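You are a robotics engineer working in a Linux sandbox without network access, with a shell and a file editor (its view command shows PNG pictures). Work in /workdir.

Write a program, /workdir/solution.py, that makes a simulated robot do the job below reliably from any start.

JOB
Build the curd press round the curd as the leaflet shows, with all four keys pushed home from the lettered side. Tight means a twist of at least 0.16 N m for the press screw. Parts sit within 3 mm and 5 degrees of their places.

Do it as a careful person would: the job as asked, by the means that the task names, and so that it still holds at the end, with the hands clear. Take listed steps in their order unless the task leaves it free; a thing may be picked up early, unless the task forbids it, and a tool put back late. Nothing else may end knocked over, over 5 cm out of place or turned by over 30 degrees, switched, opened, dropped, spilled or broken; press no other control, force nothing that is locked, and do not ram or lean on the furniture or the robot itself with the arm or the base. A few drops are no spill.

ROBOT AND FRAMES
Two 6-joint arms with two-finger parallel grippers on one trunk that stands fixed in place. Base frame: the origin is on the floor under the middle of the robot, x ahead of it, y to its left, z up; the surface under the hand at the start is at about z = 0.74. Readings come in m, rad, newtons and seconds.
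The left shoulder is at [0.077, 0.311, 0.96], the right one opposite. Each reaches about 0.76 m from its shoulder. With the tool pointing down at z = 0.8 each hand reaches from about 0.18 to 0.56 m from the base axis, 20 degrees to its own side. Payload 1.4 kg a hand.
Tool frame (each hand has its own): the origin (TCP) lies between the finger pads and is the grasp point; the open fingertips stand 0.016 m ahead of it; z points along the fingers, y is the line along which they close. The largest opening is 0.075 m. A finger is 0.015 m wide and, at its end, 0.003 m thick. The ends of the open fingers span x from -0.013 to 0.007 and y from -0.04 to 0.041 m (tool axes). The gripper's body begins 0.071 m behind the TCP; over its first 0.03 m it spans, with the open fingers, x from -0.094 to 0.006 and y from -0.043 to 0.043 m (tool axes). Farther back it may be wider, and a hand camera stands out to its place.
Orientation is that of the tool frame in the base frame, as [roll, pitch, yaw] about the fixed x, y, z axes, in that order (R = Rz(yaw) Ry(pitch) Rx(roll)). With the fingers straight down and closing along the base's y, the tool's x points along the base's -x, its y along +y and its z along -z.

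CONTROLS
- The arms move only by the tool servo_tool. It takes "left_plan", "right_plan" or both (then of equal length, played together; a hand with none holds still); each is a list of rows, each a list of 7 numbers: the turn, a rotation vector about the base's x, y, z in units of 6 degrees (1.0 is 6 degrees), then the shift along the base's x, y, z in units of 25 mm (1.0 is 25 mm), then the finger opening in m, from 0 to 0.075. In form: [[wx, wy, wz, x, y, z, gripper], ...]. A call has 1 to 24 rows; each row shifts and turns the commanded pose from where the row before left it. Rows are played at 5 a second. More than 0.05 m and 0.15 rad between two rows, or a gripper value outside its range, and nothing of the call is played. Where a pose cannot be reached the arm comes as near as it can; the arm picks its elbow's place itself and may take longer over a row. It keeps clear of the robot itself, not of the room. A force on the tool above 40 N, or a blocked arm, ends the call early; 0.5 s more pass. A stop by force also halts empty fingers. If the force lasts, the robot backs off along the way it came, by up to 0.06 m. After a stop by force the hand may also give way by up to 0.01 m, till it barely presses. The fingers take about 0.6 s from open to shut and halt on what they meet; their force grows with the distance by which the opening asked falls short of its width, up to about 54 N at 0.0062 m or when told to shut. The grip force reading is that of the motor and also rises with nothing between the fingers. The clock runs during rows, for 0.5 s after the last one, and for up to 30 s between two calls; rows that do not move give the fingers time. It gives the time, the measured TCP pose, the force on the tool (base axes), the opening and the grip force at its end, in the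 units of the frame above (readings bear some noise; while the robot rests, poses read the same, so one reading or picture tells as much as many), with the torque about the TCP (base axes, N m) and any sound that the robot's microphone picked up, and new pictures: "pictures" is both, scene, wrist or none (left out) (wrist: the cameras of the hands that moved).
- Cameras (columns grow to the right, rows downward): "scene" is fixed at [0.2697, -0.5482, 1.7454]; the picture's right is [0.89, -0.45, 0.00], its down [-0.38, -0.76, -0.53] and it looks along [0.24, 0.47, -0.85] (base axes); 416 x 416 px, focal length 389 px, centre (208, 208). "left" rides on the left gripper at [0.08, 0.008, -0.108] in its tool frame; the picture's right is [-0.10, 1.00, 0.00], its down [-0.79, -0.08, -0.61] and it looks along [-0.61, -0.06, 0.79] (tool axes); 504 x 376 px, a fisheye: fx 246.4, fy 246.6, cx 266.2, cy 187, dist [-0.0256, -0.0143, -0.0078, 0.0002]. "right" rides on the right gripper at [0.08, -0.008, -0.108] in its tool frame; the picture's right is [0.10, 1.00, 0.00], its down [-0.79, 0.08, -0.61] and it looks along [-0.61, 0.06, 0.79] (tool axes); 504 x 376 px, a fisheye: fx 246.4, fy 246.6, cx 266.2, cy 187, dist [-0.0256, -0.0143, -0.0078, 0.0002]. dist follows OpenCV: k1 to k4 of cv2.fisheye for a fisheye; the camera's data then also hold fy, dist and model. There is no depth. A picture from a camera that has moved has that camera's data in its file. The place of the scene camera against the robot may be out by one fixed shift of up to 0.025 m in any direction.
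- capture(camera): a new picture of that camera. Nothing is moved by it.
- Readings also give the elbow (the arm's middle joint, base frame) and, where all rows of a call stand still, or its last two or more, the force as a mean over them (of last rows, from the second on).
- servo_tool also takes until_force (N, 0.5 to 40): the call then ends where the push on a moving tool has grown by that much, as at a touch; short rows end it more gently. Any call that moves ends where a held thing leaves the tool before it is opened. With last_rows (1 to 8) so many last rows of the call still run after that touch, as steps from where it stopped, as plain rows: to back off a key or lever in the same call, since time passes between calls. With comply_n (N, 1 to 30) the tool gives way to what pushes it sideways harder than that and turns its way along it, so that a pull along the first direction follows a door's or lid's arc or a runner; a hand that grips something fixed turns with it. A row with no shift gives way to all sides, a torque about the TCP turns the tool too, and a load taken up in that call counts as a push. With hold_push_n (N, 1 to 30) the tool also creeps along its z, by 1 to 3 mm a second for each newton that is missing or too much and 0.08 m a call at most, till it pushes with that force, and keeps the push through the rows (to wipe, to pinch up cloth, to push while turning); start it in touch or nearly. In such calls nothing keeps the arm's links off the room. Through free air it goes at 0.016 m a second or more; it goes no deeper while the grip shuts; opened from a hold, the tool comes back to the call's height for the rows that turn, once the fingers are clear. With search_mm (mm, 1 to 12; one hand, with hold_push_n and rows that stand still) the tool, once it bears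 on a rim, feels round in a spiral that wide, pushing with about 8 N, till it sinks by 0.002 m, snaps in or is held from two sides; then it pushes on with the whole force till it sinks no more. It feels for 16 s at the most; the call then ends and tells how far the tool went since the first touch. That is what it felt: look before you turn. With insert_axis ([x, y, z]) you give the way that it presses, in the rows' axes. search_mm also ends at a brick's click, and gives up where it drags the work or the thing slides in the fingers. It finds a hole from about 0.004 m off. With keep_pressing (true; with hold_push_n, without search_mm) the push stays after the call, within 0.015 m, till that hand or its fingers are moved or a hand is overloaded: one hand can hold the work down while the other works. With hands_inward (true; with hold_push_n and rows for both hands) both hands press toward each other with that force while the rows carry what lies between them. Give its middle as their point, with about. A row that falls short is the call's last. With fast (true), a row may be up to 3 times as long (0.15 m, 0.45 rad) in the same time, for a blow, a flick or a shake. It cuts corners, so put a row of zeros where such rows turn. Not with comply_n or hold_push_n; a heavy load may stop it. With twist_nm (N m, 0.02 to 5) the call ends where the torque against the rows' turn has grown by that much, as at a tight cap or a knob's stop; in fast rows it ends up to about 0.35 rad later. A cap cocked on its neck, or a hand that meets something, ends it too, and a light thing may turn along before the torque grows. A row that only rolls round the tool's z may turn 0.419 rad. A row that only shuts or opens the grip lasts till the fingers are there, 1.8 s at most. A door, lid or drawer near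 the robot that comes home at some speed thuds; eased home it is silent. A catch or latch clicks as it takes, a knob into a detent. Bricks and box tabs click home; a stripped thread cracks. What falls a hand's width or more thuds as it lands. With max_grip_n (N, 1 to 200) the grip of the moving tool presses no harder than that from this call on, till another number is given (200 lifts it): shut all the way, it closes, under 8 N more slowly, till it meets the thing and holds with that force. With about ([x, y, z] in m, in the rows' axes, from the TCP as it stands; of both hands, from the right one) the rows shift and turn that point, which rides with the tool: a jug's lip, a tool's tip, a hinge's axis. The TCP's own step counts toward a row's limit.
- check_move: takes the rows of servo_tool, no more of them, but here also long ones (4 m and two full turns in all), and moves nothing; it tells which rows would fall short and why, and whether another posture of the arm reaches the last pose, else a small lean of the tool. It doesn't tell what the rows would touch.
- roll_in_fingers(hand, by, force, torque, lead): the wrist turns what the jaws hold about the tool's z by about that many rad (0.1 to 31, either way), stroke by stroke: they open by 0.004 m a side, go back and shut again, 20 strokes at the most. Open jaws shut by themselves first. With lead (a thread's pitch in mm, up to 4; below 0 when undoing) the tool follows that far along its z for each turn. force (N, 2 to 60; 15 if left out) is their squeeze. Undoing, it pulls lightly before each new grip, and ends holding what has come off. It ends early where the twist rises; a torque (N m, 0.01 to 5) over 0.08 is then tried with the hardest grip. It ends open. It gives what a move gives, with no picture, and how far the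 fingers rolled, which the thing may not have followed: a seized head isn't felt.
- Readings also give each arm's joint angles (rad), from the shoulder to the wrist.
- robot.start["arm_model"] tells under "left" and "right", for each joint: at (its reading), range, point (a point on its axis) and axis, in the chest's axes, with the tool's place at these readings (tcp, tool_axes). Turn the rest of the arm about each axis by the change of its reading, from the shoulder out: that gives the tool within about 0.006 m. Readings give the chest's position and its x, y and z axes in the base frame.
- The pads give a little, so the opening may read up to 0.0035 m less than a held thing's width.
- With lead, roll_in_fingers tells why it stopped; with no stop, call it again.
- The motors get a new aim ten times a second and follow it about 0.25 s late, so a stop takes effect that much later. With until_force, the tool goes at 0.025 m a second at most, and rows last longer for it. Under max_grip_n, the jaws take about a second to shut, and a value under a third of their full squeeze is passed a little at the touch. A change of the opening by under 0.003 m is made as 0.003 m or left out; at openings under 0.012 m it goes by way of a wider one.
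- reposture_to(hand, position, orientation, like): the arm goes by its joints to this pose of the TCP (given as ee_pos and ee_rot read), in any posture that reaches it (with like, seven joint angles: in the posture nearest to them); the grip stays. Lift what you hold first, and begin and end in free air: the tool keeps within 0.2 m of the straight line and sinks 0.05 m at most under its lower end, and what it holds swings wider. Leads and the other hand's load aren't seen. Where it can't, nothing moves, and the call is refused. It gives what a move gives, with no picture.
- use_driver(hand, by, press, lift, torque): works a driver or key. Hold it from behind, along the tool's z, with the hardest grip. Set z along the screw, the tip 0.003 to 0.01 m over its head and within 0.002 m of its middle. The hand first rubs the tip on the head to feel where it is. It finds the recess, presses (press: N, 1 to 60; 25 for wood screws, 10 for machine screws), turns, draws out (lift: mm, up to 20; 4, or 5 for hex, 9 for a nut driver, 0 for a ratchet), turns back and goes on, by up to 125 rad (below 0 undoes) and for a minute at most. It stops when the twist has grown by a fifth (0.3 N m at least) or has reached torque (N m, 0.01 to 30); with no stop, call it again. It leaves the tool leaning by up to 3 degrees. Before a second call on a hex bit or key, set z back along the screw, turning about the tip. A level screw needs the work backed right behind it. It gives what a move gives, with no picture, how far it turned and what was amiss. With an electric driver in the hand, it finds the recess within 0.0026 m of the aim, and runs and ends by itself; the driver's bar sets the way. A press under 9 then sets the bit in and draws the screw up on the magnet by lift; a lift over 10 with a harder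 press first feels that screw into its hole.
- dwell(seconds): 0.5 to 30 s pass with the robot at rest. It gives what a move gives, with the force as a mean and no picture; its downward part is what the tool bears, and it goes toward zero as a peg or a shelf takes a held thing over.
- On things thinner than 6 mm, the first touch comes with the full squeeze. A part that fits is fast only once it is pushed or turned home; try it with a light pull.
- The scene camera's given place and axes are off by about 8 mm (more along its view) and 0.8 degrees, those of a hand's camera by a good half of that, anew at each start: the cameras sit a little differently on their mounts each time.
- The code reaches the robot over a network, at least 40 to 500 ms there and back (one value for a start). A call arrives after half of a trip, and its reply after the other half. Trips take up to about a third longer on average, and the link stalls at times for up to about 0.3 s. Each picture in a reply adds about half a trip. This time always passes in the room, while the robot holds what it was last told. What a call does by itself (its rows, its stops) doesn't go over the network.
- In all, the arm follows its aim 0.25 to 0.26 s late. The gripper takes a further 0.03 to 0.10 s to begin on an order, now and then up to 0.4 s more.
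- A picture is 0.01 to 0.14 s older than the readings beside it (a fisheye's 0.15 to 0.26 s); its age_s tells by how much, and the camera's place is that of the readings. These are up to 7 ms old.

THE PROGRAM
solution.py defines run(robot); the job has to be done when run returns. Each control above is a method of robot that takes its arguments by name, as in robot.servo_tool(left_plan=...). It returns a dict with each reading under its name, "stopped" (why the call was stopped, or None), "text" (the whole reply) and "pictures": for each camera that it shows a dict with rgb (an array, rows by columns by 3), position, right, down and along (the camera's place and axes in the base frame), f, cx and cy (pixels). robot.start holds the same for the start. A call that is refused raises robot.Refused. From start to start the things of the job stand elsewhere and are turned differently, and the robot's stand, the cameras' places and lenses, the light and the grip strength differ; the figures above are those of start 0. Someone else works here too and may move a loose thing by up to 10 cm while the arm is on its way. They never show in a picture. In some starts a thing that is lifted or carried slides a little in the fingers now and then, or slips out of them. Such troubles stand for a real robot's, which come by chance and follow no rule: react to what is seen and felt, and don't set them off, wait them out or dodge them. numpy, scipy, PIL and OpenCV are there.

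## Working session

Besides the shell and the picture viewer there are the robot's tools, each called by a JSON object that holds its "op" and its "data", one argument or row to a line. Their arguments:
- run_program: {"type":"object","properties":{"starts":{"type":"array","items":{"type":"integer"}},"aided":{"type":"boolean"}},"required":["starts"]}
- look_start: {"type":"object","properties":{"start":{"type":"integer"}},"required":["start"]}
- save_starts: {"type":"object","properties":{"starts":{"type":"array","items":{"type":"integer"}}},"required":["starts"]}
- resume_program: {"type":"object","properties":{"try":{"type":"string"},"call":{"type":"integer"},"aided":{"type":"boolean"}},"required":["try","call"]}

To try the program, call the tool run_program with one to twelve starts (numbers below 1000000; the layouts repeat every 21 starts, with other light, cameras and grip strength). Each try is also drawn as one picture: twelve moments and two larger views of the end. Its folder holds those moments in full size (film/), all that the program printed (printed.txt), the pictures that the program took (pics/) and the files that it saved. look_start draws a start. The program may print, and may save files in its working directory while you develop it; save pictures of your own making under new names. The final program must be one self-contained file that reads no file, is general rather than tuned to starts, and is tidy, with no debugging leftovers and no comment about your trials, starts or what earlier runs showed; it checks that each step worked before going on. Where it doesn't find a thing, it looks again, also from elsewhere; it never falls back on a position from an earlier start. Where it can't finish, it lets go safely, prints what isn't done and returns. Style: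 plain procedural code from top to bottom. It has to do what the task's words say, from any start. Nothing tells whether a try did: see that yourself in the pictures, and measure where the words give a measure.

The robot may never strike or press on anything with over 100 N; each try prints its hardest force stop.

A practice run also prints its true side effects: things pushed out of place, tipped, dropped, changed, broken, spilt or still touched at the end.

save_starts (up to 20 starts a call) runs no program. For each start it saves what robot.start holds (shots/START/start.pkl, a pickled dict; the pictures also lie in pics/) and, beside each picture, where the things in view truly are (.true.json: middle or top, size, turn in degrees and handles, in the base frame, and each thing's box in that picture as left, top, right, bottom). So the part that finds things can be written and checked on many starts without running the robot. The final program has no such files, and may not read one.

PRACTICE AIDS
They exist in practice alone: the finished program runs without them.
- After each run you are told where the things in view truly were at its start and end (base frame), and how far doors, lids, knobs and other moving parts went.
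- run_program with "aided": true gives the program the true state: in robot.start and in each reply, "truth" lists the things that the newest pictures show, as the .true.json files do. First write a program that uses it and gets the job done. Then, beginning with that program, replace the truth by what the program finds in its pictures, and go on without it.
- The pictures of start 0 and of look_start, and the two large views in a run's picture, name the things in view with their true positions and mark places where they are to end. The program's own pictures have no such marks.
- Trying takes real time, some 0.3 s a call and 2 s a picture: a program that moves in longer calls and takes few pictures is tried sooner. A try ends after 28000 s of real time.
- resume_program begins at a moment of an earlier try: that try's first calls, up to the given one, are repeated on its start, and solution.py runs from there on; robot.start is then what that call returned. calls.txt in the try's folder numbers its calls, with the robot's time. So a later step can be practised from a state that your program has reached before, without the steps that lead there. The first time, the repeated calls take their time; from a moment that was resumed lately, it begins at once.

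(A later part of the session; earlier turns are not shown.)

```bash
cd /workdir; cat src/i_grasp.py src/j_move.py
```

```text
# ---------------------------------------------------------------- choosing a grasp

PAD_POINT = 10 * MM


def pinches(points, axes, width, leans=range(-48, 49, 6), skews=(0,), top=1000, cost=0.0):
    """Tool poses in a part's frame that close along the axes at the points (x, y, z in mm, and a cost), at many leans.

    A skewed tool comes at the part askew, and the part rights itself between the closing fingers.
    """
    axis, point, flip, lean, skew = map(np.array, zip(*itertools.product(axes, points, BOTH, leans, skews)))
    closing, down = axis * flip[:, None], np.where(np.abs(axis[:, 2:]) > 0.9, Y, -Z)
    R = np.stack([np.cross(closing, down), closing, down], -1) @ ry(lean * DEG)
    tool, gripped = (frame(point[:, :3] * MM, axes) @ frame(-PAD_POINT * Z) for axes in (R @ rx(skew * DEG), R))
    bite = top - (carry(tool, [[0, s * width * MM / 2, 16 * MM] for s in BOTH])[..., 2] / MM).max(1)
    cost = cost + point[:, 3] + np.abs(skew) / 15 + np.maximum(8 - bite, 0) / 8
    return tuple(column[bite > 3] for column in (tool, gripped, np.full(len(R), width * MM), cost))


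def grasp_table(*groups):
    tool, gripped, width, cost = map(np.concatenate, zip(*groups))
    return SimpleNamespace(tool=tool, gripped=gripped, width=width, cost=cost)


def some_of(table, rows):
    return SimpleNamespace(**{name: column[rows] for name, column in vars(table).items()})


ALL_ROUND = rz(np.arange(12) * np.pi / 12) @ Y
SKEWS = range(-24, 25, 6)
STEEP = range(-78, 79, 6)
KEY_GRASPS = grasp_table(pinches([(0, y, z, abs(y + 11) / 20 + (z - 2) / 10) for y in (-11, -15, -19) for z in (2, 4, 6)], [X], 16, STEEP))
GRASPS = {
    "base": grasp_table(pinches([(x, 0, -4, abs(x) / 15) for x in (0, -12, 12)], [Y], 60.4, skews=(0, -8, 8))),
    "plate": grasp_table(pinches([(x, 0, z, abs(x) / 40) for x in (0, -15, 15, -30, 30) for z in (9, 10.5, 12)], [Y], 57, skews=SKEWS, top=11)),
    "curd": grasp_table(pinches([(x, 0, z, abs(x) / 12 + (z - 20) / 20) for x in (0, -8, 8) for z in (20, 28)], [Y], 54, skews=SKEWS, top=40)),
    "side board": grasp_table(pinches([(x, 0, z, abs(x) / 50 + abs(z - 68) / 30) for x in (0, -25, 25) for z in (64, 68, 70, 72)], [Y], 14, skews=SKEWS, top=74)),
    "end board": grasp_table(pinches([(0, y, z, abs(y) / 25 + abs(z - 56) / 30) for y in (0, -12, 12) for z in (52, 56, 58, 60)], [X], 10, skews=SKEWS, top=62)),
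    "follower": grasp_table(pinches([(0, 0, 22, 0), (0, 0, 26, 0.3)], ALL_ROUND, 32)),
    "pad": grasp_table(pinches([(0, 0, z, (z - 15) / 6) for z in (15, 17, 19)], ALL_ROUND, 18, STEEP)),
    "upright": grasp_table(pinches([(0, 0, z, abs(z - 100) / 100) for z in (70, 85, 100, 115, 125)], [Y], 26, range(-90, 91, 3))),
    "long key": KEY_GRASPS,
    "short key": KEY_GRASPS,
    "beam": grasp_table(pinches([(x, 0, z, abs(x) / 50 + (z - 11) / 40) for x in (0, -20, 20, -40, 40) for z in (11, 15, 19)], [Y], 40, skews=SKEWS, top=22)),
    "screw": grasp_table(pinches([(0, 0, 57, 0)], [Y], 13), pinches([(0, 0, 55, 0)], [X], 55.5, STEEP, cost=0.2))}


def opening_for(width):
    return min(width + 9 * MM, 0.075)


def rate_poses(arm, T, width, solids, rated):
    """Lower the marks in rated by how cramped the arm is with the tool at T; minus infinity where it cannot be there."""
    live = np.isfinite(rated)
    marks = np.full(rated.shape, -np.inf)
    for size in np.unique(width):
        some = live & (width == size)
        q = posture(arm, T[some])
        free = leeway(q)
        room = np.full(len(q), -1.0)
        room[free > 0.03] = arm_room(arm, q[free > 0.03], opening_for(size), solids)
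        marks[some] = np.where(room > -1 * MM, -np.maximum(5 * np.maximum(0.2 - free, 0), np.maximum(1 - room / (5 * MM), 0) ** 2), -np.inf)
    return np.minimum(rated, marks)


def ways_out(T):
    """Three directions in which the hand may leave a pose: backward, slanting and upward."""
    return np.array([unit(-T[..., :3, 2] * (1 - share) + Z * share) for share in (0, 0.5, 1)])


def rate_visit(arm, T, width, solids, rated):
    """Rate tool poses that the open hand has to get to or leave, for each of its ways out."""
    rated = rate_poses(arm, T, width, solids, rated)
    marks = np.array([rated - 0.02 * i for i in range(3)])
    for (i, way), distance in itertools.product(enumerate(ways_out(T)), (15 * MM, 45 * MM)):
        marks[i] = rate_poses(arm, shifted(T, way * distance), width, solids, marks[i])
    return marks


def rate_pick(arm, table, T, solids, way=Z):
    """Marks for taking a thing that lies at T with each grasp, and drawing it out along way."""
    tools = T @ table.tool
    marks = rate_poses(arm, shifted(tools, 25 * MM * way), table.width, [], np.where(tools[..., 2, 2] < -0.3, 0.0, -np.inf))
    return rate_visit(arm, tools, table.width, solids, marks) - table.cost / 2 - 0.3 * (1 + tools[..., 2, 2])


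def rate_place(arm, table, T, before, solids):
    """Marks for bringing a thing by way of the poses before to T with each grasp, and leaving it there."""
    tools = T @ table.gripped
    marks = np.zeros(tools.shape[:-2])
    for U in before:
        marks = rate_poses(arm, U @ table.gripped, table.width, solids, marks)
    return rate_visit(arm, tools, table.width, solids, marks) - table.cost / 2 - 0.3 * (1 + tools[..., 2, 2])


def seat_for(thing, on, place, R, way=-Z, depth=5, lead=(0, 0, 0), slant=7, shove=3.5, final=True, cost=0.0):
    """A place (mm) for a part on another (None: the room): how it is turned, and the way and depth that it goes in.

    With a lead, the part is offered that far aside and tilted by up to slant degrees, so that one corner,
    its toe, goes in first; the toe is then shoved into the seat's corner with so many newtons each way.
    """
    local, aside = frame(np.array(place) * MM, R), np.array(lead) * MM
    corners = carry(local, corners_of(thing.form.boxes).reshape(-1, 3))
    front = corners[corners @ way > (corners @ way).max() - 0.5 * MM]
    middle, half = (front.max(0) + front.min(0)) / 2, np.ptp(front, axis=0) / 2
    tilt = np.cross(way, np.sign(aside) * np.minimum(2.5 * MM / (half + 1e-9), slant * DEG))
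    return Node(on=on, local=local, way=way, depth=depth * MM, aside=aside, tilt=tilt, shove=-shove * np.sign(aside), final=final, cost=cost,
                toe=carry(inv(local), middle - np.sign(aside) * half), foot=carry(inv(local), middle), sole=carry(inv(local), front))


def seat_pose(seat):
    return pose_of(seat.on) @ seat.local


def seat_way(seat):
    return pose_of(seat.on)[:3, :3] @ seat.way


def entry_pose(seat, deep, aside=0.0, tilted=0.0):
    """The pose of a part whose toe has gone deep past the seat's mouth, with shares of the seat's lead and tilt."""
    local = pivot(carry(seat.local, seat.toe), seat.tilt * tilted) @ seat.local
    return pose_of(seat.on) @ shifted(local, seat.way * (deep - seat.depth) + seat.aside * aside)


def misfit(thing, seat):
    """How far a part is short of its seat, how far beside its line, and how much it is turned from it."""
    T, home, way = pose_of(thing), seat_pose(seat), seat_way(seat)
    off = carry(home, seat.foot) - carry(T, seat.foot)
    angle = np.arccos(min(1.0, abs(T[:3, 2] @ home[:3, 2]))) if thing.name in ("pad", "screw") else norm(gap(T, home)[:3])
    return off @ way, norm(off - way * (off @ way)), angle


def sunk(thing, seat, point):
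    """How far a point of a part's sole has gone past the mouth of its seat."""
    return seat.depth - (carry(seat_pose(seat), point) - carry(pose_of(thing), point)) @ seat_way(seat)


def engaged(thing, seat):
    """Whether a part is already some way into a seat."""
    short, beside, angle = misfit(thing, seat)
    return seat.on is not None and short < seat.depth - 6 * MM and beside < 3 * MM and angle < 8 * DEG


def rate_seat(arm, thing, table, seat, solids):
    before = [pose_of(thing)] if engaged(thing, seat) else [entry_pose(seat, -15 * MM, 1, 1), entry_pose(seat, 0, 1, 1), entry_pose(seat, seat.depth / 2)]
    return rate_place(arm, table, seat_pose(seat), before, solids).max(0) - seat.cost


def free_spots(thing, solids):
    """Poses in which a thing could be put down on the level, clear of everything else."""
    form, spots = thing.form, []
    rng = np.random.default_rng(0)
    for R, _, _ in thing.kind.rests:
        corners = corners_of(form.boxes).reshape(-1, 3) @ R.T
        if form is not SCREW or R is not FLAT:
            places = rng.uniform([0.34, -0.45, 0], [0.56, 0.45, 0], (600, 3)) - corners[:, 2].min() * Z
            spots.append(frame(places, rz(rng.uniform(0, 2 * np.pi, 600)) @ R))
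    spots = np.concatenate(spots)
    points = carry(spots, form.points[::max(1, len(form.points) // 60)])
    heights = np.array([ground((points + 6 * MM * way).reshape(-1, 3)).reshape(points.shape[:2]) for way in (X, -X, Y, -Y)])
    level = (np.ptp(heights, axis=(0, 2)) == 0) & (points[..., 0].min(1) > 0.3)
    lifts = heights[0, :, :1] * Z
    clear = clearance(points + lifts[:, None] + 14 * MM * Z, 0, solids) > 12 * MM
    return shifted(spots, lifts)[level & clear][:120]


def plan_move(thing, seats, stops=()):
    """The best arm and grasp to take a thing to one of the seats; else to one of the stops or to a free spot, to take it anew there."""
    table, solids = GRASPS[thing.name], obstacles(thing)
    if thing.parent in job.arms:
        arms, picks = [thing.parent], [np.zeros(1)]
        first = grasp_table((inv(thing.local)[None], inv(thing.local)[None], [thing.parent.grip_width], [0.0]))
    else:
        arms, first = job.arms, table
        picks = [rate_pick(arm, table, pose_of(thing), solids, -seat_way(thing.seat) if thing.seat else Z).max(0) for arm in arms]
    stops = [] if any(engaged(thing, stop) for stop in stops) else list(stops)
    options = [(-np.inf, None, 0, None)]
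    for (arm, pick), seat in itertools.product(zip(arms, picks), seats + stops):
        rows = np.flatnonzero(np.isfinite(pick))
        if len(rows):
            marks = pick[rows] + rate_seat(arm, thing, some_of(first, rows), seat, solids)
            options.append((marks.max(), arm, rows[marks.argmax()], seat))
    if max(option[0] for option in options) < -1.3 - min(seat.cost for seat in seats):
        spots = free_spots(thing, solids)
        onward = np.full(len(spots), -6.0)
        for arm in job.arms:
            place = np.max([rate_seat(arm, thing, table, seat, solids) for seat in seats + stops], 0)
            rows = best_rows(place)
            onward = np.maximum(onward, (rate_pick(arm, some_of(table, rows), spots[:, None], solids).max(0) + place[rows]).max(1, initial=-np.inf))
        for arm, pick in zip(arms, picks):
            rows = best_rows(pick)
            marks = rate_place(arm, some_of(first, rows), spots[:, None], [shifted(spots[:, None], 20 * MM * Z)], solids).max(0)
            marks += pick[rows] + onward[:, None] - 0.5
            if marks.size:
                k, i = np.unravel_index(marks.argmax(), marks.shape)
                options.append((marks[k, i], arm, rows[i], seat_for(thing, None, spots[k, :3, 3] / MM, spots[k, :3, :3], final=False)))
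    mark, arm, row, seat = max(options, key=lambda option: option[0])
    if arm is None:
        raise Trouble(f"no hand can take the {thing.name} to its place")
    return SimpleNamespace(mark=mark, arm=arm, grasp=some_of(first, [row]), seat=seat)


def best_rows(marks, count=30):
    """The best few grasps, and a spread of the others that are possible."""
    order = np.argsort(-marks)[:np.isfinite(marks).sum()]
    return np.unique(np.r_[order[:count // 2], order[:len(order) // 2 + 1:max(1, len(order) // count)]])


# ---------------------------------------------------------------- moving the soft arms

ROW_UNITS = np.repeat([6 * DEG, 25 * MM], 3)
WIDE = 0.075
WEIGHTS = {"base": 13.0, "plate": 0.3, "curd": 1.9, "side board": 0.9, "end board": 0.3, "follower": 0.4, "pad": 0.4,
           "upright": 0.7, "long key": 0.1, "beam": 1.4, "short key": 0.1, "screw": 0.8}


def give(arm, q, force, point):
    """How far the joints yield when the tool exerts a force at a point of its own frame."""
    axes, points, T = chain(arm.side, q)
    return (np.cross(axes, carry(T, point)[..., None, :] - points) * force[..., None, :]).sum(-1) / JOINT_STIFFNESS


def burden(arm, q):
    """How far the joints yield to the weight of what the hand holds."""
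    if arm.held is None:
        return 0 * q
    return give(arm, q, WEIGHTS[arm.held.name] * Z, carry(arm.held.local, middle_of(arm.held.form)))


def send(arm, commands, **options):
    """Have the robot play commanded postures, one a row."""
    T = chain(arm.side, np.vstack([arm.command, commands]))[2]
    steps = gap(T[:-1], T[1:])
    parts = np.maximum(norm(steps[:, :3]) / 0.149, norm(steps[:, 3:]) / 0.049).astype(int) + 1
    rows = [[*map(float, step / ROW_UNITS), float(arm.opening)] for step in np.repeat(steps / parts[:, None], parts, 0)]
    for first in range(0, len(rows), 24):
        reply = job.robot.servo_tool(**{arm.name + "_plan": rows[first:first + 24]}, **options)
        take_readings(reply)
        if reply["stopped"]:
            arm.command, arm.slack = arm.q, np.zeros(6)
            raise Trouble(f"the {arm.name} arm was stopped: {reply['stopped']}")
    arm.command = commands[-1]


def drive(arm, postures, efforts):
    """Command postures, the first being the present one, so that the joints get there with the efforts in spite of their sticking."""
    wanted, commands = postures + efforts, []
    arm.slack = np.clip((arm.command - wanted[0]) / JOINT_STICKING, -1, 1)
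    for q, step in zip(wanted[1:], np.diff(wanted, axis=0)):
        arm.slack = np.clip(arm.slack + step / 0.0008, -1, 1)
        commands.append(q + arm.slack * JOINT_STICKING)
    send(arm, commands + commands[-1:])


def follow(arm, path, pace=1.0):
    """Go through free air along postures, starting and stopping gently; a part of the miss at the end is put down to the command."""
    T = chain(arm.side, path)[2]
    steps = gap(T[:-1], T[1:])
    along = np.r_[0, np.cumsum(np.maximum(norm(steps[:, :3]) / 0.14, norm(steps[:, 3:]) / 0.042) / pace + 1e-9)]
    marks = np.linspace(0, along[-1], int(along[-1] / 20) + 2)
    for start, end in zip(marks, marks[1:]):
        ramp = np.arange(1, int(end - start) + 4)
        speeds = np.minimum(np.minimum(ramp, ramp[::-1]), 3)
        ticks = start + (end - start) * np.cumsum(speeds) / speeds.sum()
        postures = np.vstack([arm.q, np.column_stack([np.interp(ticks, along, joint) for joint in path.T])])
        drive(arm, postures, burden(arm, postures))
        miss = norm(tool_at(arm, arm.q)[:3, 3] - tool_at(arm, postures[-1])[:3, 3])
        if miss > 20 * MM:
            raise Trouble(f"the {arm.name} arm is held up")
        meant, reached, commanded = chain(arm.side, np.array([postures[-1], arm.q, arm.command]))[2]
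        corrected = joints_for(arm.side, nudged(commanded, np.clip(miss / (6 * MM), 0.3, 0.8) * gap(meant, reached)))
        arm.command = corrected if np.isfinite(corrected).all() else arm.command


def reachable(arm, T):
    q = posture(arm, T)
    if leeway(q).min() < -0.02:
        raise Trouble(f"the {arm.name} arm cannot reach far enough")
    return q


def glide(arm, T, pace=0.35):
    """Take the tool straight to T."""
    reachable(arm, T)
    path = posture(arm, between(pose_of(arm), T, 12))
    follow(arm, path[np.isfinite(path).all(1)], pace)


def land(arm, T, within=1 * MM):
    """glide, and again while the tool has come to rest too far off."""
    for _ in range(4):
        glide(arm, T)
        if norm((pose_of(arm) - T)[:3, 3] * [1, 1, 0.6]) < within:
            return


def set_fingers(arm, opening, **options):
    arm.opening = opening
    send(arm, [arm.command], **options)


def rest_pose(arm):
    return frame([0.29, 0.45 * arm.side, 1.0], aim(20 * arm.side, 5))


def make_way(arm, postures):
    """Send the other arm to its rest if it is near where this one is going."""
    other = other_arm(arm)
    if arm_room(arm, postures, WIDE, arm_solids(other, other.q, other.width), load_of(arm), floor=0).min() < 25 * MM:
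        travel(other, rest_pose(other), insist=False)


def travel(arm, T, opening=None, insist=True):
    """Take the tool to T round all that is in the way."""
    goal, other = reachable(arm, T), other_arm(arm)
    opening = arm.opening if opening is None else opening
    if insist:
        make_way(arm, goal[None])
    path = route(arm, goal, max(opening, arm.width))
    if path is None and insist:
        travel(other, rest_pose(other), insist=False)
        path = route(arm, goal, max(opening, arm.width))
    if path is None:
        raise Trouble(f"the {arm.name} arm finds no free way")
    arm.opening = opening
    follow(arm, path, 1.0 if arm.held is None else 0.75)


# ---------------------------------------------------------------- looking

def vantages():
    """Camera poses all round the origin that have it in a part of the picture which the fingers leave free."""
    bearing, height, distance, roll, aside = np.array(list(itertools.product(
        range(0, 360, 20), (22, 35, 48, 62, 78), (0.17, 0.22, 0.29), range(-90, 91, 30), (-30, 0, 30)))).T
    sight = rz(bearing * DEG) @ ry(-(90 + height) * DEG) @ rz(-90 * DEG)
    return frame(-sight[:, :, 2] * distance[:, None], sight @ rz(roll * DEG) @ rx(-18 * DEG) @ ry(aside * DEG))


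VANTAGES = vantages()


def best_view(arm, points, slant, screens=()):
    """The cost and the tool pose of the best look at points; slant gives the cost of each direction to look from."""
    cameras = shifted(VANTAGES, points.mean(0))
    tools = cameras @ inv(arm.camera.local)
    q, solids = posture(arm, tools), obstacles()
    live = leeway(q) > 0.08
    offsets = VANTAGES[live, :3, 3]
    cost = norm(offsets) / 0.15 + slant(unit(offsets)) + 0.12 * norm(q[live] - arm.q) + 2 * np.maximum(0.25 - leeway(q[live]), 0)
    eyes, which = np.unique(cameras[live, :3, 3].round(5), axis=0, return_inverse=True)
    starts, ends, hidden = np.repeat(eyes, len(points), 0), np.tile(points, (len(eyes), 1)), False
    for form, T in solids + list(screens):
        hidden = hidden | hidden_by(form.boxes, carry(inv(T), starts), carry(inv(T), ends), -1 * MM)
    cost += 4 * np.reshape(hidden, (len(eyes), len(points))).mean(1)[which.ravel()]
    order = np.argsort(cost)
    for some in np.split(order, range(60, len(order), 60)):
        free = np.minimum(arm_room(arm, q[live][some], WIDE, solids) + 10 * MM, arm_room(arm, q[live][some], WIDE, screens)) > 29 * MM
        if free.any():
            return cost[some[free.argmax()]], tools[live][some[free.argmax()]]
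    return np.inf, None


def look(arm, *things):
    """Take a picture and learn from it where the things are; which of them it showed."""
    age_wobble(other_arm(arm))
    take_view(arm, job.robot.capture(camera=arm.name)["pictures"][arm.name])
    get_bearings(arm.view)
    return [thing for thing in things if thing.local is not None and track(arm.view, thing)]


def slide_of(thing, turns, shifts):
    """The covariance of a held thing's turning about the finger pads and sliding between them."""
    M = lever(thing.local[:3, 3] - PAD_POINT * Z)
    return M @ spread(turns, shifts) @ M.T


def track(view, thing):
    """observe, allowing for the thing having slid in the fingers or been nudged if the picture fits that clearly better."""
    found = sighting(view, thing)
    if found.score < 0.8 and found.length > 30 and thing not in job.trays and (thing.seat is None or thing.seat.on is None):
        kept = job.covariance.copy()
        loosen(thing, slide_of(thing, [1, 7, 1], [5, 0.5, 5]) if thing.parent in job.arms else spread([1, 1, 5], [6, 6, 1]))
        shifted_find = sighting(view, thing)
        if shifted_find.score > found.score + 0.1 and credible(shifted_find):
            found = shifted_find
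        else:
            job.covariance = kept
    if credible(found):
        learn(*found.lesson)
    return credible(found)


def lookouts(arm):
    return [frame([x, y * arm.side, z], aim(yaw * arm.side, lean))
            for x, y, z, yaw, lean in ((0.42, 0.15, 1.0, -40, 20), (0.36, 0.33, 0.99, 0, 5), (0.48, 0.35, 0.98, 5, 25))]


def view_from(arm, T):
    travel(arm, T, WIDE)
    look(arm, *job.trays, job.base)
    return keep_view(arm)


def seek(thing):
    """Search for a thing: from above the side of the table where it last was, then from above the other."""
    near = min(job.arms, key=lambda arm: -arm.side * thing.last_seen[1])
    for arm in (near, other_arm(near)):
        views = []
        for T in sorted(lookouts(arm), key=lambda T: norm(T[:2, 3] - thing.last_seen[:2])):
            views.append(view_from(arm, T))
            if find(thing, views, side_region(arm, inner=-0.1)) and (thing.mark > 0.55 or len(views) == 3):
                return
            thing.local = None
    raise Trouble(f"the {thing.name} is nowhere to be seen")
```

```bash
cd /workdir; cat src/k_skills.py src/l_screw.py src/m_job.py
```

```text
# ---------------------------------------------------------------- taking and putting

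TRIES = 10
GRIP_FORCES = {"curd": 3.5}
SQUASHES = {"curd": 10 * MM}
PUSHES = {"curd": 0.5, "base": 1.0, "long key": 8.0, "short key": 8.0}


def lose(thing, why):
    thing.last_seen = carry(pose_of(thing), middle_of(thing.form))
    thing.parent = thing.local = thing.seat = None
    raise Trouble(why)


def way_out(arm, T, width, thing):
    marks = rate_visit(arm, T[None], np.array([width]), obstacles(thing), np.zeros(1))[:, 0]
    return ways_out(T)[marks.argmax()]


def take(arm, thing, grasp):
    """Close the hand on a thing, looking at it twice on the way."""
    tool, width = grasp.tool[0], grasp.width[0]
    planned = pose_of(thing) @ tool
    way = way_out(arm, planned, width, thing)
    make_way(arm, reachable(arm, planned)[None])
    travel(arm, shifted(planned, 45 * MM * way), opening_for(width))
    if thing.seat is None:
        loosen(thing, spread([0.3, 0.3, 1], [1, 1, 0.3]))
    for back, move in ((18 * MM, glide), (0, land)):
        if not look(arm, thing):
            glide(arm, shifted(planned, 45 * MM * way))
            lose(thing, f"the {thing.name} is not where it was")
        if norm(gap(planned, pose_of(thing) @ tool) * [0.05, 0.05, 0.05, 1, 1, 1]) > 12 * MM:
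            raise Trouble(f"the {thing.name} lies otherwise than was thought")
        move(arm, shifted(pose_of(thing) @ tool, back * way))
    set_fingers(arm, 0, max_grip_n=GRIP_FORCES.get(thing.name, 200))
    if not -SQUASHES.get(thing.name, 4.5 * MM) < arm.width - width < 2.5 * MM:
        set_fingers(arm, opening_for(width))
        glide(arm, shifted(planned, 45 * MM * way))
        lose(thing, f"the fingers missed the {thing.name}")
    error = gap(np.eye(4), inv(pose_of(arm)) @ pose_of(thing) @ tool)
    attach(thing, arm, nudged(np.eye(4), error * [0, 1, 0, 1, 0, 1]) @ inv(grasp.gripped[0]), np.zeros((6, 6)))
    loosen(thing, slide_of(thing, [0.7, 2, 0.7], [1.5, 0.4, 1.5]))
    if thing.name == "follower":
        loosen(thing, spread([0, 0, 3], 0, thing.local))
    arm.held, arm.grip_width = thing, width


def lift(arm):
    """Draw the held thing out of its seat or up from where it lies."""
    thing = arm.held
    seat, thing.seat = thing.seat, None
    out = -seat_way(seat) * max(seat.depth - misfit(thing, seat)[0] + 10 * MM, 25 * MM) if seat else 25 * MM * Z
    glide(arm, shifted(pose_of(arm), out))
    inspect(arm, thing, None)


def inspect(arm, thing, seat):
    """Look at a part, and with both cameras if it has to fit a seat on another; whether it showed."""
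    if arm.held is thing:
        if arm.width < 0.55 * arm.grip_width:
            arm.held = None
            lose(thing, f"the {thing.name} slipped out of the fingers")
        loosen(thing, slide_of(thing, [0.03, 0.4, 0.03], [0.3, 0.02, 0.3]))
    if seat is None or seat.on is None:
        return bool(look(arm, thing))
    built = [part for part in known_things() if part is not thing and (part is seat.on or part.seat and part.seat.final)]
    return thing in look(arm, *built, thing) + look(other_arm(arm), *built, thing)


def station_watcher(arm, seat):
    """Bring the other hand's camera to where it sees the held part go in, from a different side."""
    thing, watcher = arm.held, other_arm(arm)
    inward = (thing.form.points - seat.foot) @ (seat.local[:3, :3].T @ seat.way)
    showing = min(0, misfit(thing, seat)[0] - seat.depth)
    rim = thing.form.points[(inward < showing + 1 * MM) & (inward > showing - 20 * MM)]
    points = carry(pose_of(thing), rim[::max(1, len(rim) // 24)])
    own = unit(pose_of(arm.camera)[:3, 3] - points.mean(0))
    home = seat_pose(seat) @ inv(thing.local)
    postures = [arm.q, posture(arm, home), posture(arm, shifted(home, 45 * MM * way_out(arm, home, arm.width, thing)))]
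    screens = [part for q in postures if np.isfinite(q).all() for part in arm_solids(arm, q, opening_for(arm.width))]
    _, T = best_view(watcher, points, lambda ways: 1.5 * (ways @ own) ** 2 + np.abs(ways[:, 2] - 0.55), screens)
    if T is not None and route(watcher, posture(watcher, T), WIDE) is not None:
        travel(watcher, T, WIDE, insist=False)


def bear(arm, point, *stages):
    """Move the held part through stages, each a pose for it, a force that it exerts at a point and a number of rows."""
    point = carry(arm.held.local, point)
    postures, efforts = [arm.q], [arm.command - arm.slack * JOINT_STICKING - arm.q]
    for T, force, rows in stages:
        q = reachable(arm, T @ inv(arm.held.local))
        postures.extend(np.linspace(postures[-1], q, rows + 1)[1:])
        efforts.extend(np.linspace(efforts[-1], give(arm, q, force, point) + burden(arm, q), rows + 1)[1:])
    drive(arm, np.array(postures), np.array(efforts))


def enter(arm, seat):
    """Set the part's toe into the mouth of its seat, slide it into the corner and right it there; whether the corner caught it."""
    thing, way, shove = arm.held, seat_way(seat), pose_of(seat.on)[:3, :3] @ seat.shove
    bear(arm, seat.toe, (entry_pose(seat, 2 * MM, 1, 1), 1.0 * way, 5))
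    deep = sunk(thing, seat, seat.toe)
    bear(arm, seat.toe, (entry_pose(seat, deep, 0, 1), 1.3 * way + shove, 7))
    if np.max((carry(pose_of(thing), seat.toe) - carry(seat_pose(seat), seat.toe)) @ pose_of(seat.on)[:3, :3] * np.sign(seat.shove)) > 3.5 * MM:
        return False
    deep = sunk(thing, seat, seat.toe)
    bear(arm, seat.foot, (entry_pose(seat, deep + 0.5 * MM), 2.5 * way + shove, 7), (entry_pose(seat, min(seat.depth, deep + 4 * MM)), 2.5 * way, 5))
    return True


def push(arm, seat):
    """Push the held part along its seat till it is home, rocking it where it sticks."""
    thing, way, stalls = arm.held, seat_way(seat), 0
    short = misfit(thing, seat)[0]
    while short > 1.5 * MM and stalls < 3:
        ahead = entry_pose(seat, min(seat.depth, seat.depth - short + (20 if engaged(thing, seat) else 10) * MM))
        foot = carry(ahead, seat.foot)
        rocks = [(pivot(foot, pose_of(seat.on)[:3, :3] @ np.roll(seat.way, k) * s * 1.5 * DEG) @ ahead, 2 * stalls * way, 2)
                 for s in BOTH for k in (1, 2) if stalls]
        bear(arm, seat.foot, *rocks, (ahead, 2 * stalls * way, 5))
        short, before = misfit(thing, seat)[0], short
        stalls += short > before - 3 * MM
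        if stalls and short > seat.depth - 2 * MM:
            return
    if seat.final or seat.way[2]:
        bear(arm, seat.foot, (seat_pose(seat), PUSHES.get(thing.name, 3.0) * way, 4))


def fits(thing, seat):
    _, beside, angle = misfit(thing, seat)
    if seat.on is None:
        return beside < 15 * MM and angle < 7 * DEG
    short = seat.depth - sunk(thing, seat, seat.sole).min()
    return short < (2.2 if seat.final else 10) * MM and beside < 2.2 * MM and angle < 3.5 * DEG


def release(arm, seat):
    """Open the hand and draw it back."""
    thing, width = arm.held, arm.grip_width
    way = way_out(arm, pose_of(arm), width, thing)
    attach(thing, seat.on, inv(pose_of(seat.on)) @ pose_of(thing), spread(1, 1))
    arm.held, thing.seat = None, seat
    if seat.on is None:
        lay(thing, thing.local, 1.5, 1.5)
    set_fingers(arm, opening_for(width))
    glide(arm, shifted(pose_of(arm), 45 * MM * way))


def put(arm, seat):
    """Bring the held part into a seat, let go of it and see that it sits there."""
    thing = arm.held
    inside_already = engaged(thing, seat)
    if not inside_already:
        make_way(arm, reachable(arm, seat_pose(seat) @ inv(thing.local))[None])
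        travel(arm, entry_pose(seat, -15 * MM, 1, 1) @ inv(thing.local))
    if seat.on is not None:
        station_watcher(arm, seat)
    inspect(arm, thing, seat)
    hover = entry_pose(seat, -4 * MM, 1, 1)
    for _ in range(0 if inside_already else 3):
        land(arm, hover @ inv(thing.local))
        if seat.on is None:
            break
        inspect(arm, thing, seat)
        hover = entry_pose(seat, -4 * MM, 1, 1)
        if norm(np.cross(carry(pose_of(thing), seat.toe) - carry(hover, seat.toe), seat_way(seat))) < 1.2 * MM:
            break
    start = sunk(thing, seat, seat.foot)
    if inside_already or not seat.aside.any() or enter(arm, seat):
        push(arm, seat)
    bear(arm, seat.foot, (pose_of(thing), np.zeros(3), 3))
    if seat.on is not None:
        loosen(job.base, spread([0, 0, 0.1], [0.3, 0.3, 0]))
        loosen(thing, slide_of(thing, [0.3, 1.5, 0.3], [0.7, 0.1, 0.7]))
        inspect(arm, thing, seat)
    if not fits(thing, seat):
        glide(arm, entry_pose(seat, start - 3 * MM * (not inside_already)) @ inv(thing.local))
        raise Trouble(f"the {thing.name} did not go home")
    release(arm, seat)
    if not inspect(arm, thing, seat) and seat.on is None:
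        lose(thing, f"the {thing.name} is not where it was put")
    if not fits(thing, seat):
        thing.seat = Node(**{**vars(seat), "final": False})
        raise Trouble(f"the {thing.name} has not stayed in its place")


def install(thing, seats, stops=()):
    """Get a part into one of its seats, whatever it takes: searching, taking it anew, trying again."""
    for _ in range(TRIES):
        try:
            if thing.local is None:
                seek(thing)
                if thing is job.base:
                    find_lettered_side()
            plan = plan_move(thing, seats, stops)
            if plan.arm.held is None:
                take(plan.arm, thing, plan.grasp)
                if not engaged(thing, plan.seat):
                    lift(plan.arm)
                    plan = plan_move(thing, seats, stops)
            put(plan.arm, plan.seat)
            if plan.seat in seats:
                return
        except Trouble as trouble:
            print(f"Trying again: {trouble}")
    raise Trouble(f"the {thing.name} could not be put in its place")


# ---------------------------------------------------------------- turning the screw

HANDLE = 58 * MM * Z
FORK = 16 * MM
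PLAY = 15 * DEG


def fork_pose(screw, R):
    return frame(carry(pose_of(screw), HANDLE), R) @ frame(-PAD_POINT * Z)


def plan_strokes(screw, drop):
    """The arm, and its tool's orientation at the start of a stroke, that leave most room to roll half a turn round the handle."""
    options, solids = [], obstacles(screw)
    for arm, lean, swing in itertools.product(job.arms, range(10, 36, 5), (-20, 0, 20)):
        outward = pose_of(screw)[:3, 3] - pose_of(arm.parent)[:3, 3]
        R = aim(np.arctan2(outward[1], outward[0]) / DEG + swing, lean) @ rz(np.arange(-140, 141, 10) * DEG)
        q = posture(arm, np.array([shifted(fork_pose(screw, R), height * Z) for height in (10 * MM, -drop)]))
        free = leeway(q).min(0)
        marks = np.full(len(R), -np.inf)
        marks[free > 0.02] = np.minimum(free[free > 0.02] / 0.15, 1) + np.minimum(arm_room(arm, q[1, free > 0.02], WIDE, solids) / (5 * MM), 1)
        options += [(marks[k:k + 21].min() - lean / 30, arm, R[k]) for k in range(len(R) - 20)]
    mark, arm, R = max(options, key=lambda option: option[0])
    if not np.isfinite(mark):
        raise Trouble("no hand can turn the screw")
    return arm, R


def handle_roll(screw, R):
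    """The roll from R, within half a turn, at which the fingers lie along the screw's handle."""
    along = R.T @ pose_of(screw)[:3, 0]
    return wrap(np.arctan2(along[1], along[0]) - 80 * DEG, np.pi) + 80 * DEG


def twist_on(arm):
    """The torque about the downward axis that the tool exerts, from how far the joints lag."""
    torques = (arm.command - arm.slack * JOINT_STICKING - arm.q) * JOINT_STIFFNESS
    J = joint_jacobian(arm.side, arm.q)
    basis = J.T @ np.eye(6)[:, 2:] / (JOINT_STIFFNESS * (JOINT_STICKING + 0.002))[:, None]
    return -np.linalg.lstsq(basis, torques / (JOINT_STIFFNESS * (JOINT_STICKING + 0.002)), rcond=None)[0][0]


def roll(arm, screw, R, start, end, opening):
    """Set the fingers and roll the tool about the handle."""
    arm.opening = opening
    angles = np.r_[[start] * 2 * (abs(opening - arm.width) > 5 * MM), np.linspace(start, end, int(abs(end - start) / 0.145) + 2)]
    postures = np.vstack([arm.q, reachable(arm, fork_pose(screw, R @ rz(angles)))])
    drive(arm, postures, 0 * postures)


def tighten(screw, beam):
    def height():
        return (inv(pose_of(job.base)) @ pose_of(screw))[2, 3] - 90 * MM

    arm, R = plan_strokes(screw, height() + 4 * MM)
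    watcher = other_arm(arm)
    start = handle_roll(screw, R)
    T = fork_pose(screw, R @ rz(start))
    travel(arm, shifted(T, 35 * MM * Z), 40 * MM)
    screens = [part for q in posture(arm, fork_pose(screw, R @ rz(np.arange(0, 3.6, 0.5)))) for part in arm_solids(arm, q, WIDE)]
    _, view = best_view(watcher, carry(pose_of(screw), SCREW.points[::20]), lambda ways: 2 * np.abs(ways[:, 2] - 0.3), screens)
    if view is not None:
        travel(watcher, view, WIDE, insist=False)
    inspect(arm, screw, screw.seat)
    start = handle_roll(screw, R)
    land(arm, fork_pose(screw, R @ rz(start)))
    for _ in range(30):
        at = start
        for _ in range(12):
            end = min(at + (np.pi + 2 * PLAY if height() > 3 * MM else 25 * DEG), np.pi + PLAY)
            roll(arm, screw, R, at, end, FORK)
            at, twist = end, twist_on(arm)
            print("twist", round(end / DEG), round(twist, 3), arm.torque, round(arm.width / MM, 1))
            if twist > 0.25 or end > np.pi:
                break
        turned = max(at - PLAY - start, 0)
        screw.local = screw.local @ frame(-turned / (2 * np.pi) * 4 * MM * Z, rz(-turned))
        loosen(screw, spread([0.3, 0.3, 8], [0.2, 0.2, 1]))
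        roll(arm, screw, R, at, at - PLAY, FORK)
        if twist > 0.25:
            break
        roll(arm, screw, R, at - PLAY, 0, WIDE)
        inspect(arm, screw, screw.seat)
        start = handle_roll(screw, R)
        print("height", round(height() / MM, 1), "handle", round(start / DEG))
        if height() < -4 * MM:
            break
        if abs(start) > 8 * DEG:
            roll(arm, screw, R, 0, start, WIDE)
    set_fingers(arm, 40 * MM)
    glide(arm, shifted(pose_of(arm), 30 * MM * Z))


# ---------------------------------------------------------------- the job

HALF_TURNS = [rz(0), rz(np.pi)]
KEY_TURNS = [ry(k * np.pi / 2) for k in range(4)]


def begin(robot):
    job.robot, job.covariance, job.nodes, job.things = robot, np.zeros((0, 0)), [], []
    job.arms = [add_arm(name) for name in HANDS]
    job.trays, job.base = [add_thing(name + " tray") for name in HANDS], add_thing("base")
    take_readings(robot.start)
    for arm in job.arms:
        arm.q_seen, arm.command, arm.opening, arm.slack = arm.q, arm.q, WIDE, np.zeros(6)


def survey():
    """Look over the table with both hands and find the base, the trays and the parts."""
    views = {arm: {} for arm in job.arms}
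    for first, round_ in zip((True, False, False), ((1, 1), (0, 2), (2, 0))):
        for arm, k in zip(job.arms, round_):
            travel(arm, lookouts(arm)[k], WIDE)
            picture = job.robot.capture(camera=arm.name)["pictures"][arm.name]
            if first:
                find_camera(arm, picture)
            take_view(arm, picture)
            views[arm][k] = keep_view(arm)
    if not find(job.base, [views[arm][0] for arm in job.arms], ((0.33, -0.2), (0.66, 0.2)), count=3):
        seek(job.base)
    for arm, tray, names in zip(job.arms, job.trays, (("curd", "plate", "follower", "pad"), ("beam", "screw"))):
        middle, over, far = (views[arm][k] for k in range(3))
        get_bearings(over)
        observe(over, job.base)
        if not find_tray(arm, tray, [over, middle, far]):
            raise Trouble(f"the {tray.name} is nowhere to be seen")
        for name in names:
            find(add_thing(name, arm.side), [middle, over, far], side_region(arm, inner=0.03))


def find_lettered_side():
    """Look at a long side of the base, and turn what is known of it so that its -y is the side with the keyholes."""
    base, votes = job.base, []
    options = []
    for arm, side in itertools.product(job.arms, BOTH):
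        T = pose_of(base)
        holes = carry(T, np.array([[x, 66.5 * side, -18.7] for x in (-100, -90, 90, 100)]) * MM)
        options.append((*best_view(arm, holes, lambda ways: 2.5 - 2.5 * side * ways @ T[:3, 1]), arm))
    for _, T, arm in sorted(options, key=lambda option: option[0]):
        if T is None:
            break
        travel(arm, T, WIDE)
        if not look(arm, base):
            lose(base, "the base is not where it was")
        votes += keyhole_signs(arm.view, base)
        total = sum(vote * weight for vote, weight in votes)
        if abs(total) > max(2.5, 0.6 * sum(weight for _, weight in votes)):
            base.local = base.local @ frame(R=HALF_TURNS[int(total < 0)])
            return
    raise Trouble("the keyholes of the base do not show")


def base_seats():
    """Places on the bare table between the trays where both arms reach the press, its lettered side to the right."""
    x, y, yaw = np.array(list(itertools.product(range(400, 461, 10), range(-100, 101, 5), (-25, -20, -15, -10, -5)))).T
    cost = np.abs(x - 420) / 40 + np.abs(y) / 100 + np.abs(yaw + 15) / 20
    poses = frame(np.column_stack([x * MM, y * MM, np.full(len(x), TABLE + 45 * MM)]), rz(yaw * DEG))
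    rim = carry(poses, BASE.points[BASE.points[:, 2] < -39 * MM][::3])
    for solids, wanted in (([(tray.form, tray.local) for tray in job.trays], 12 * MM), (obstacles(job.base, *job.trays), 30 * MM)):
        room = clearance(rim + 5 * MM * Z, 0, solids, floor=0)
        cost += np.where(room > 5 * MM, np.maximum(1 - room / wanted, 0), np.inf)
    return [seat_for(job.base, None, poses[k, :3, 3] / MM, poses[k, :3, :3], cost=cost[k]) for k in np.argsort(cost)[:3] if np.isfinite(cost[k])]


def parts(name):
    """The parts of a kind, the nearest first."""
    return sorted((thing for thing in job.things if thing.name == name), key=lambda thing: np.inf if thing.local is None else pose_of(thing)[0, 3])


def fit_part(thing, on, place, turns, way, depth, *entry, stops=(), **more):
    install(thing, [seat_for(thing, on, place, R, way, depth, *entry, **more) for R in turns], stops)


def build():
    """The steps of the leaflet; of each pair, the far one goes in first."""
    base = job.base
    (plate,), (curd,), (follower,), (pad,), (beam,), (screw,) = map(parts, ("plate", "curd", "follower", "pad", "beam", "screw"))
    side_boards, end_boards, uprights, long_keys, short_keys = map(parts, ("side board", "end board", "upright", "long key", "short key"))
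    find_lettered_side()
    install(base, base_seats())
    fit_part(plate, base, (0, 0, -3), HALF_TURNS, -Z, 3, (3, 0, 0))
    fit_part(curd, base, (0, 0, 8), HALF_TURNS, -Z, 5)
    for board, side, R in zip(side_boards, BOTH, HALF_TURNS):
        fit_part(board, base, (0, 37.4 * side, -12), [R], -Z, 12, (3, 2.5 * side, 0), slant=4, shove=3)
    for board, end in zip(end_boards, (1, -1)):
        fit_part(board, base, (50 * end, 0, 0), HALF_TURNS, -Z, 62, (2.5 * end, -2.5, 0), shove=2.5)
    fit_part(follower, base, (0, 0, 48), HALF_TURNS, -Z, 14, (3, -3, 0), shove=2.5)
    fit_part(pad, follower, (0, 0, 23), [rz(k * np.pi / 2) for k in range(4)], -Z, 8, follower.local[:3, :3].T.round() @ [2.5, 0, 0], shove=2.5)
    for upright, end in zip(uprights, (1, -1)):
        fit_part(upright, base, (100 * end, 0, -32), HALF_TURNS, -Z, 32, (3, 3, 0), shove=2.5)
    for key, end in zip(long_keys, (1, -1)):
        halfway = [seat_for(key, base, (100 * end, -95, -18.7), R, Y, 58, final=False, cost=0.5) for R in KEY_TURNS]
        fit_part(key, base, (100 * end, -65, -18.7), KEY_TURNS, Y, 88, stops=halfway)
    fit_part(beam, base, (0, 0, 100.5), HALF_TURNS, -Z, 46)
    for key, upright in zip(short_keys, uprights):
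        flip = HALF_TURNS[int(upright.local[0, 0] < 0)]
        fit_part(key, upright, flip @ [0, -20, 159.5], [flip @ R for R in KEY_TURNS], flip.round() @ Y, 31)
    fit_part(screw, beam, (0, 0, 16), [rz(k * np.pi / 4) for k in range(8)], -Z, 6, beam.local[:3, :3].T.round() @ [2, 0, 0], shove=2, final=False)
    tighten(screw, beam)


def run(robot):
    begin(robot)
    try:
        survey()
        build()
    except Trouble as trouble:
        print(f"The press is not finished: {trouble}")
    for arm in job.arms:
        travel(arm, rest_pose(arm), insist=False)
```

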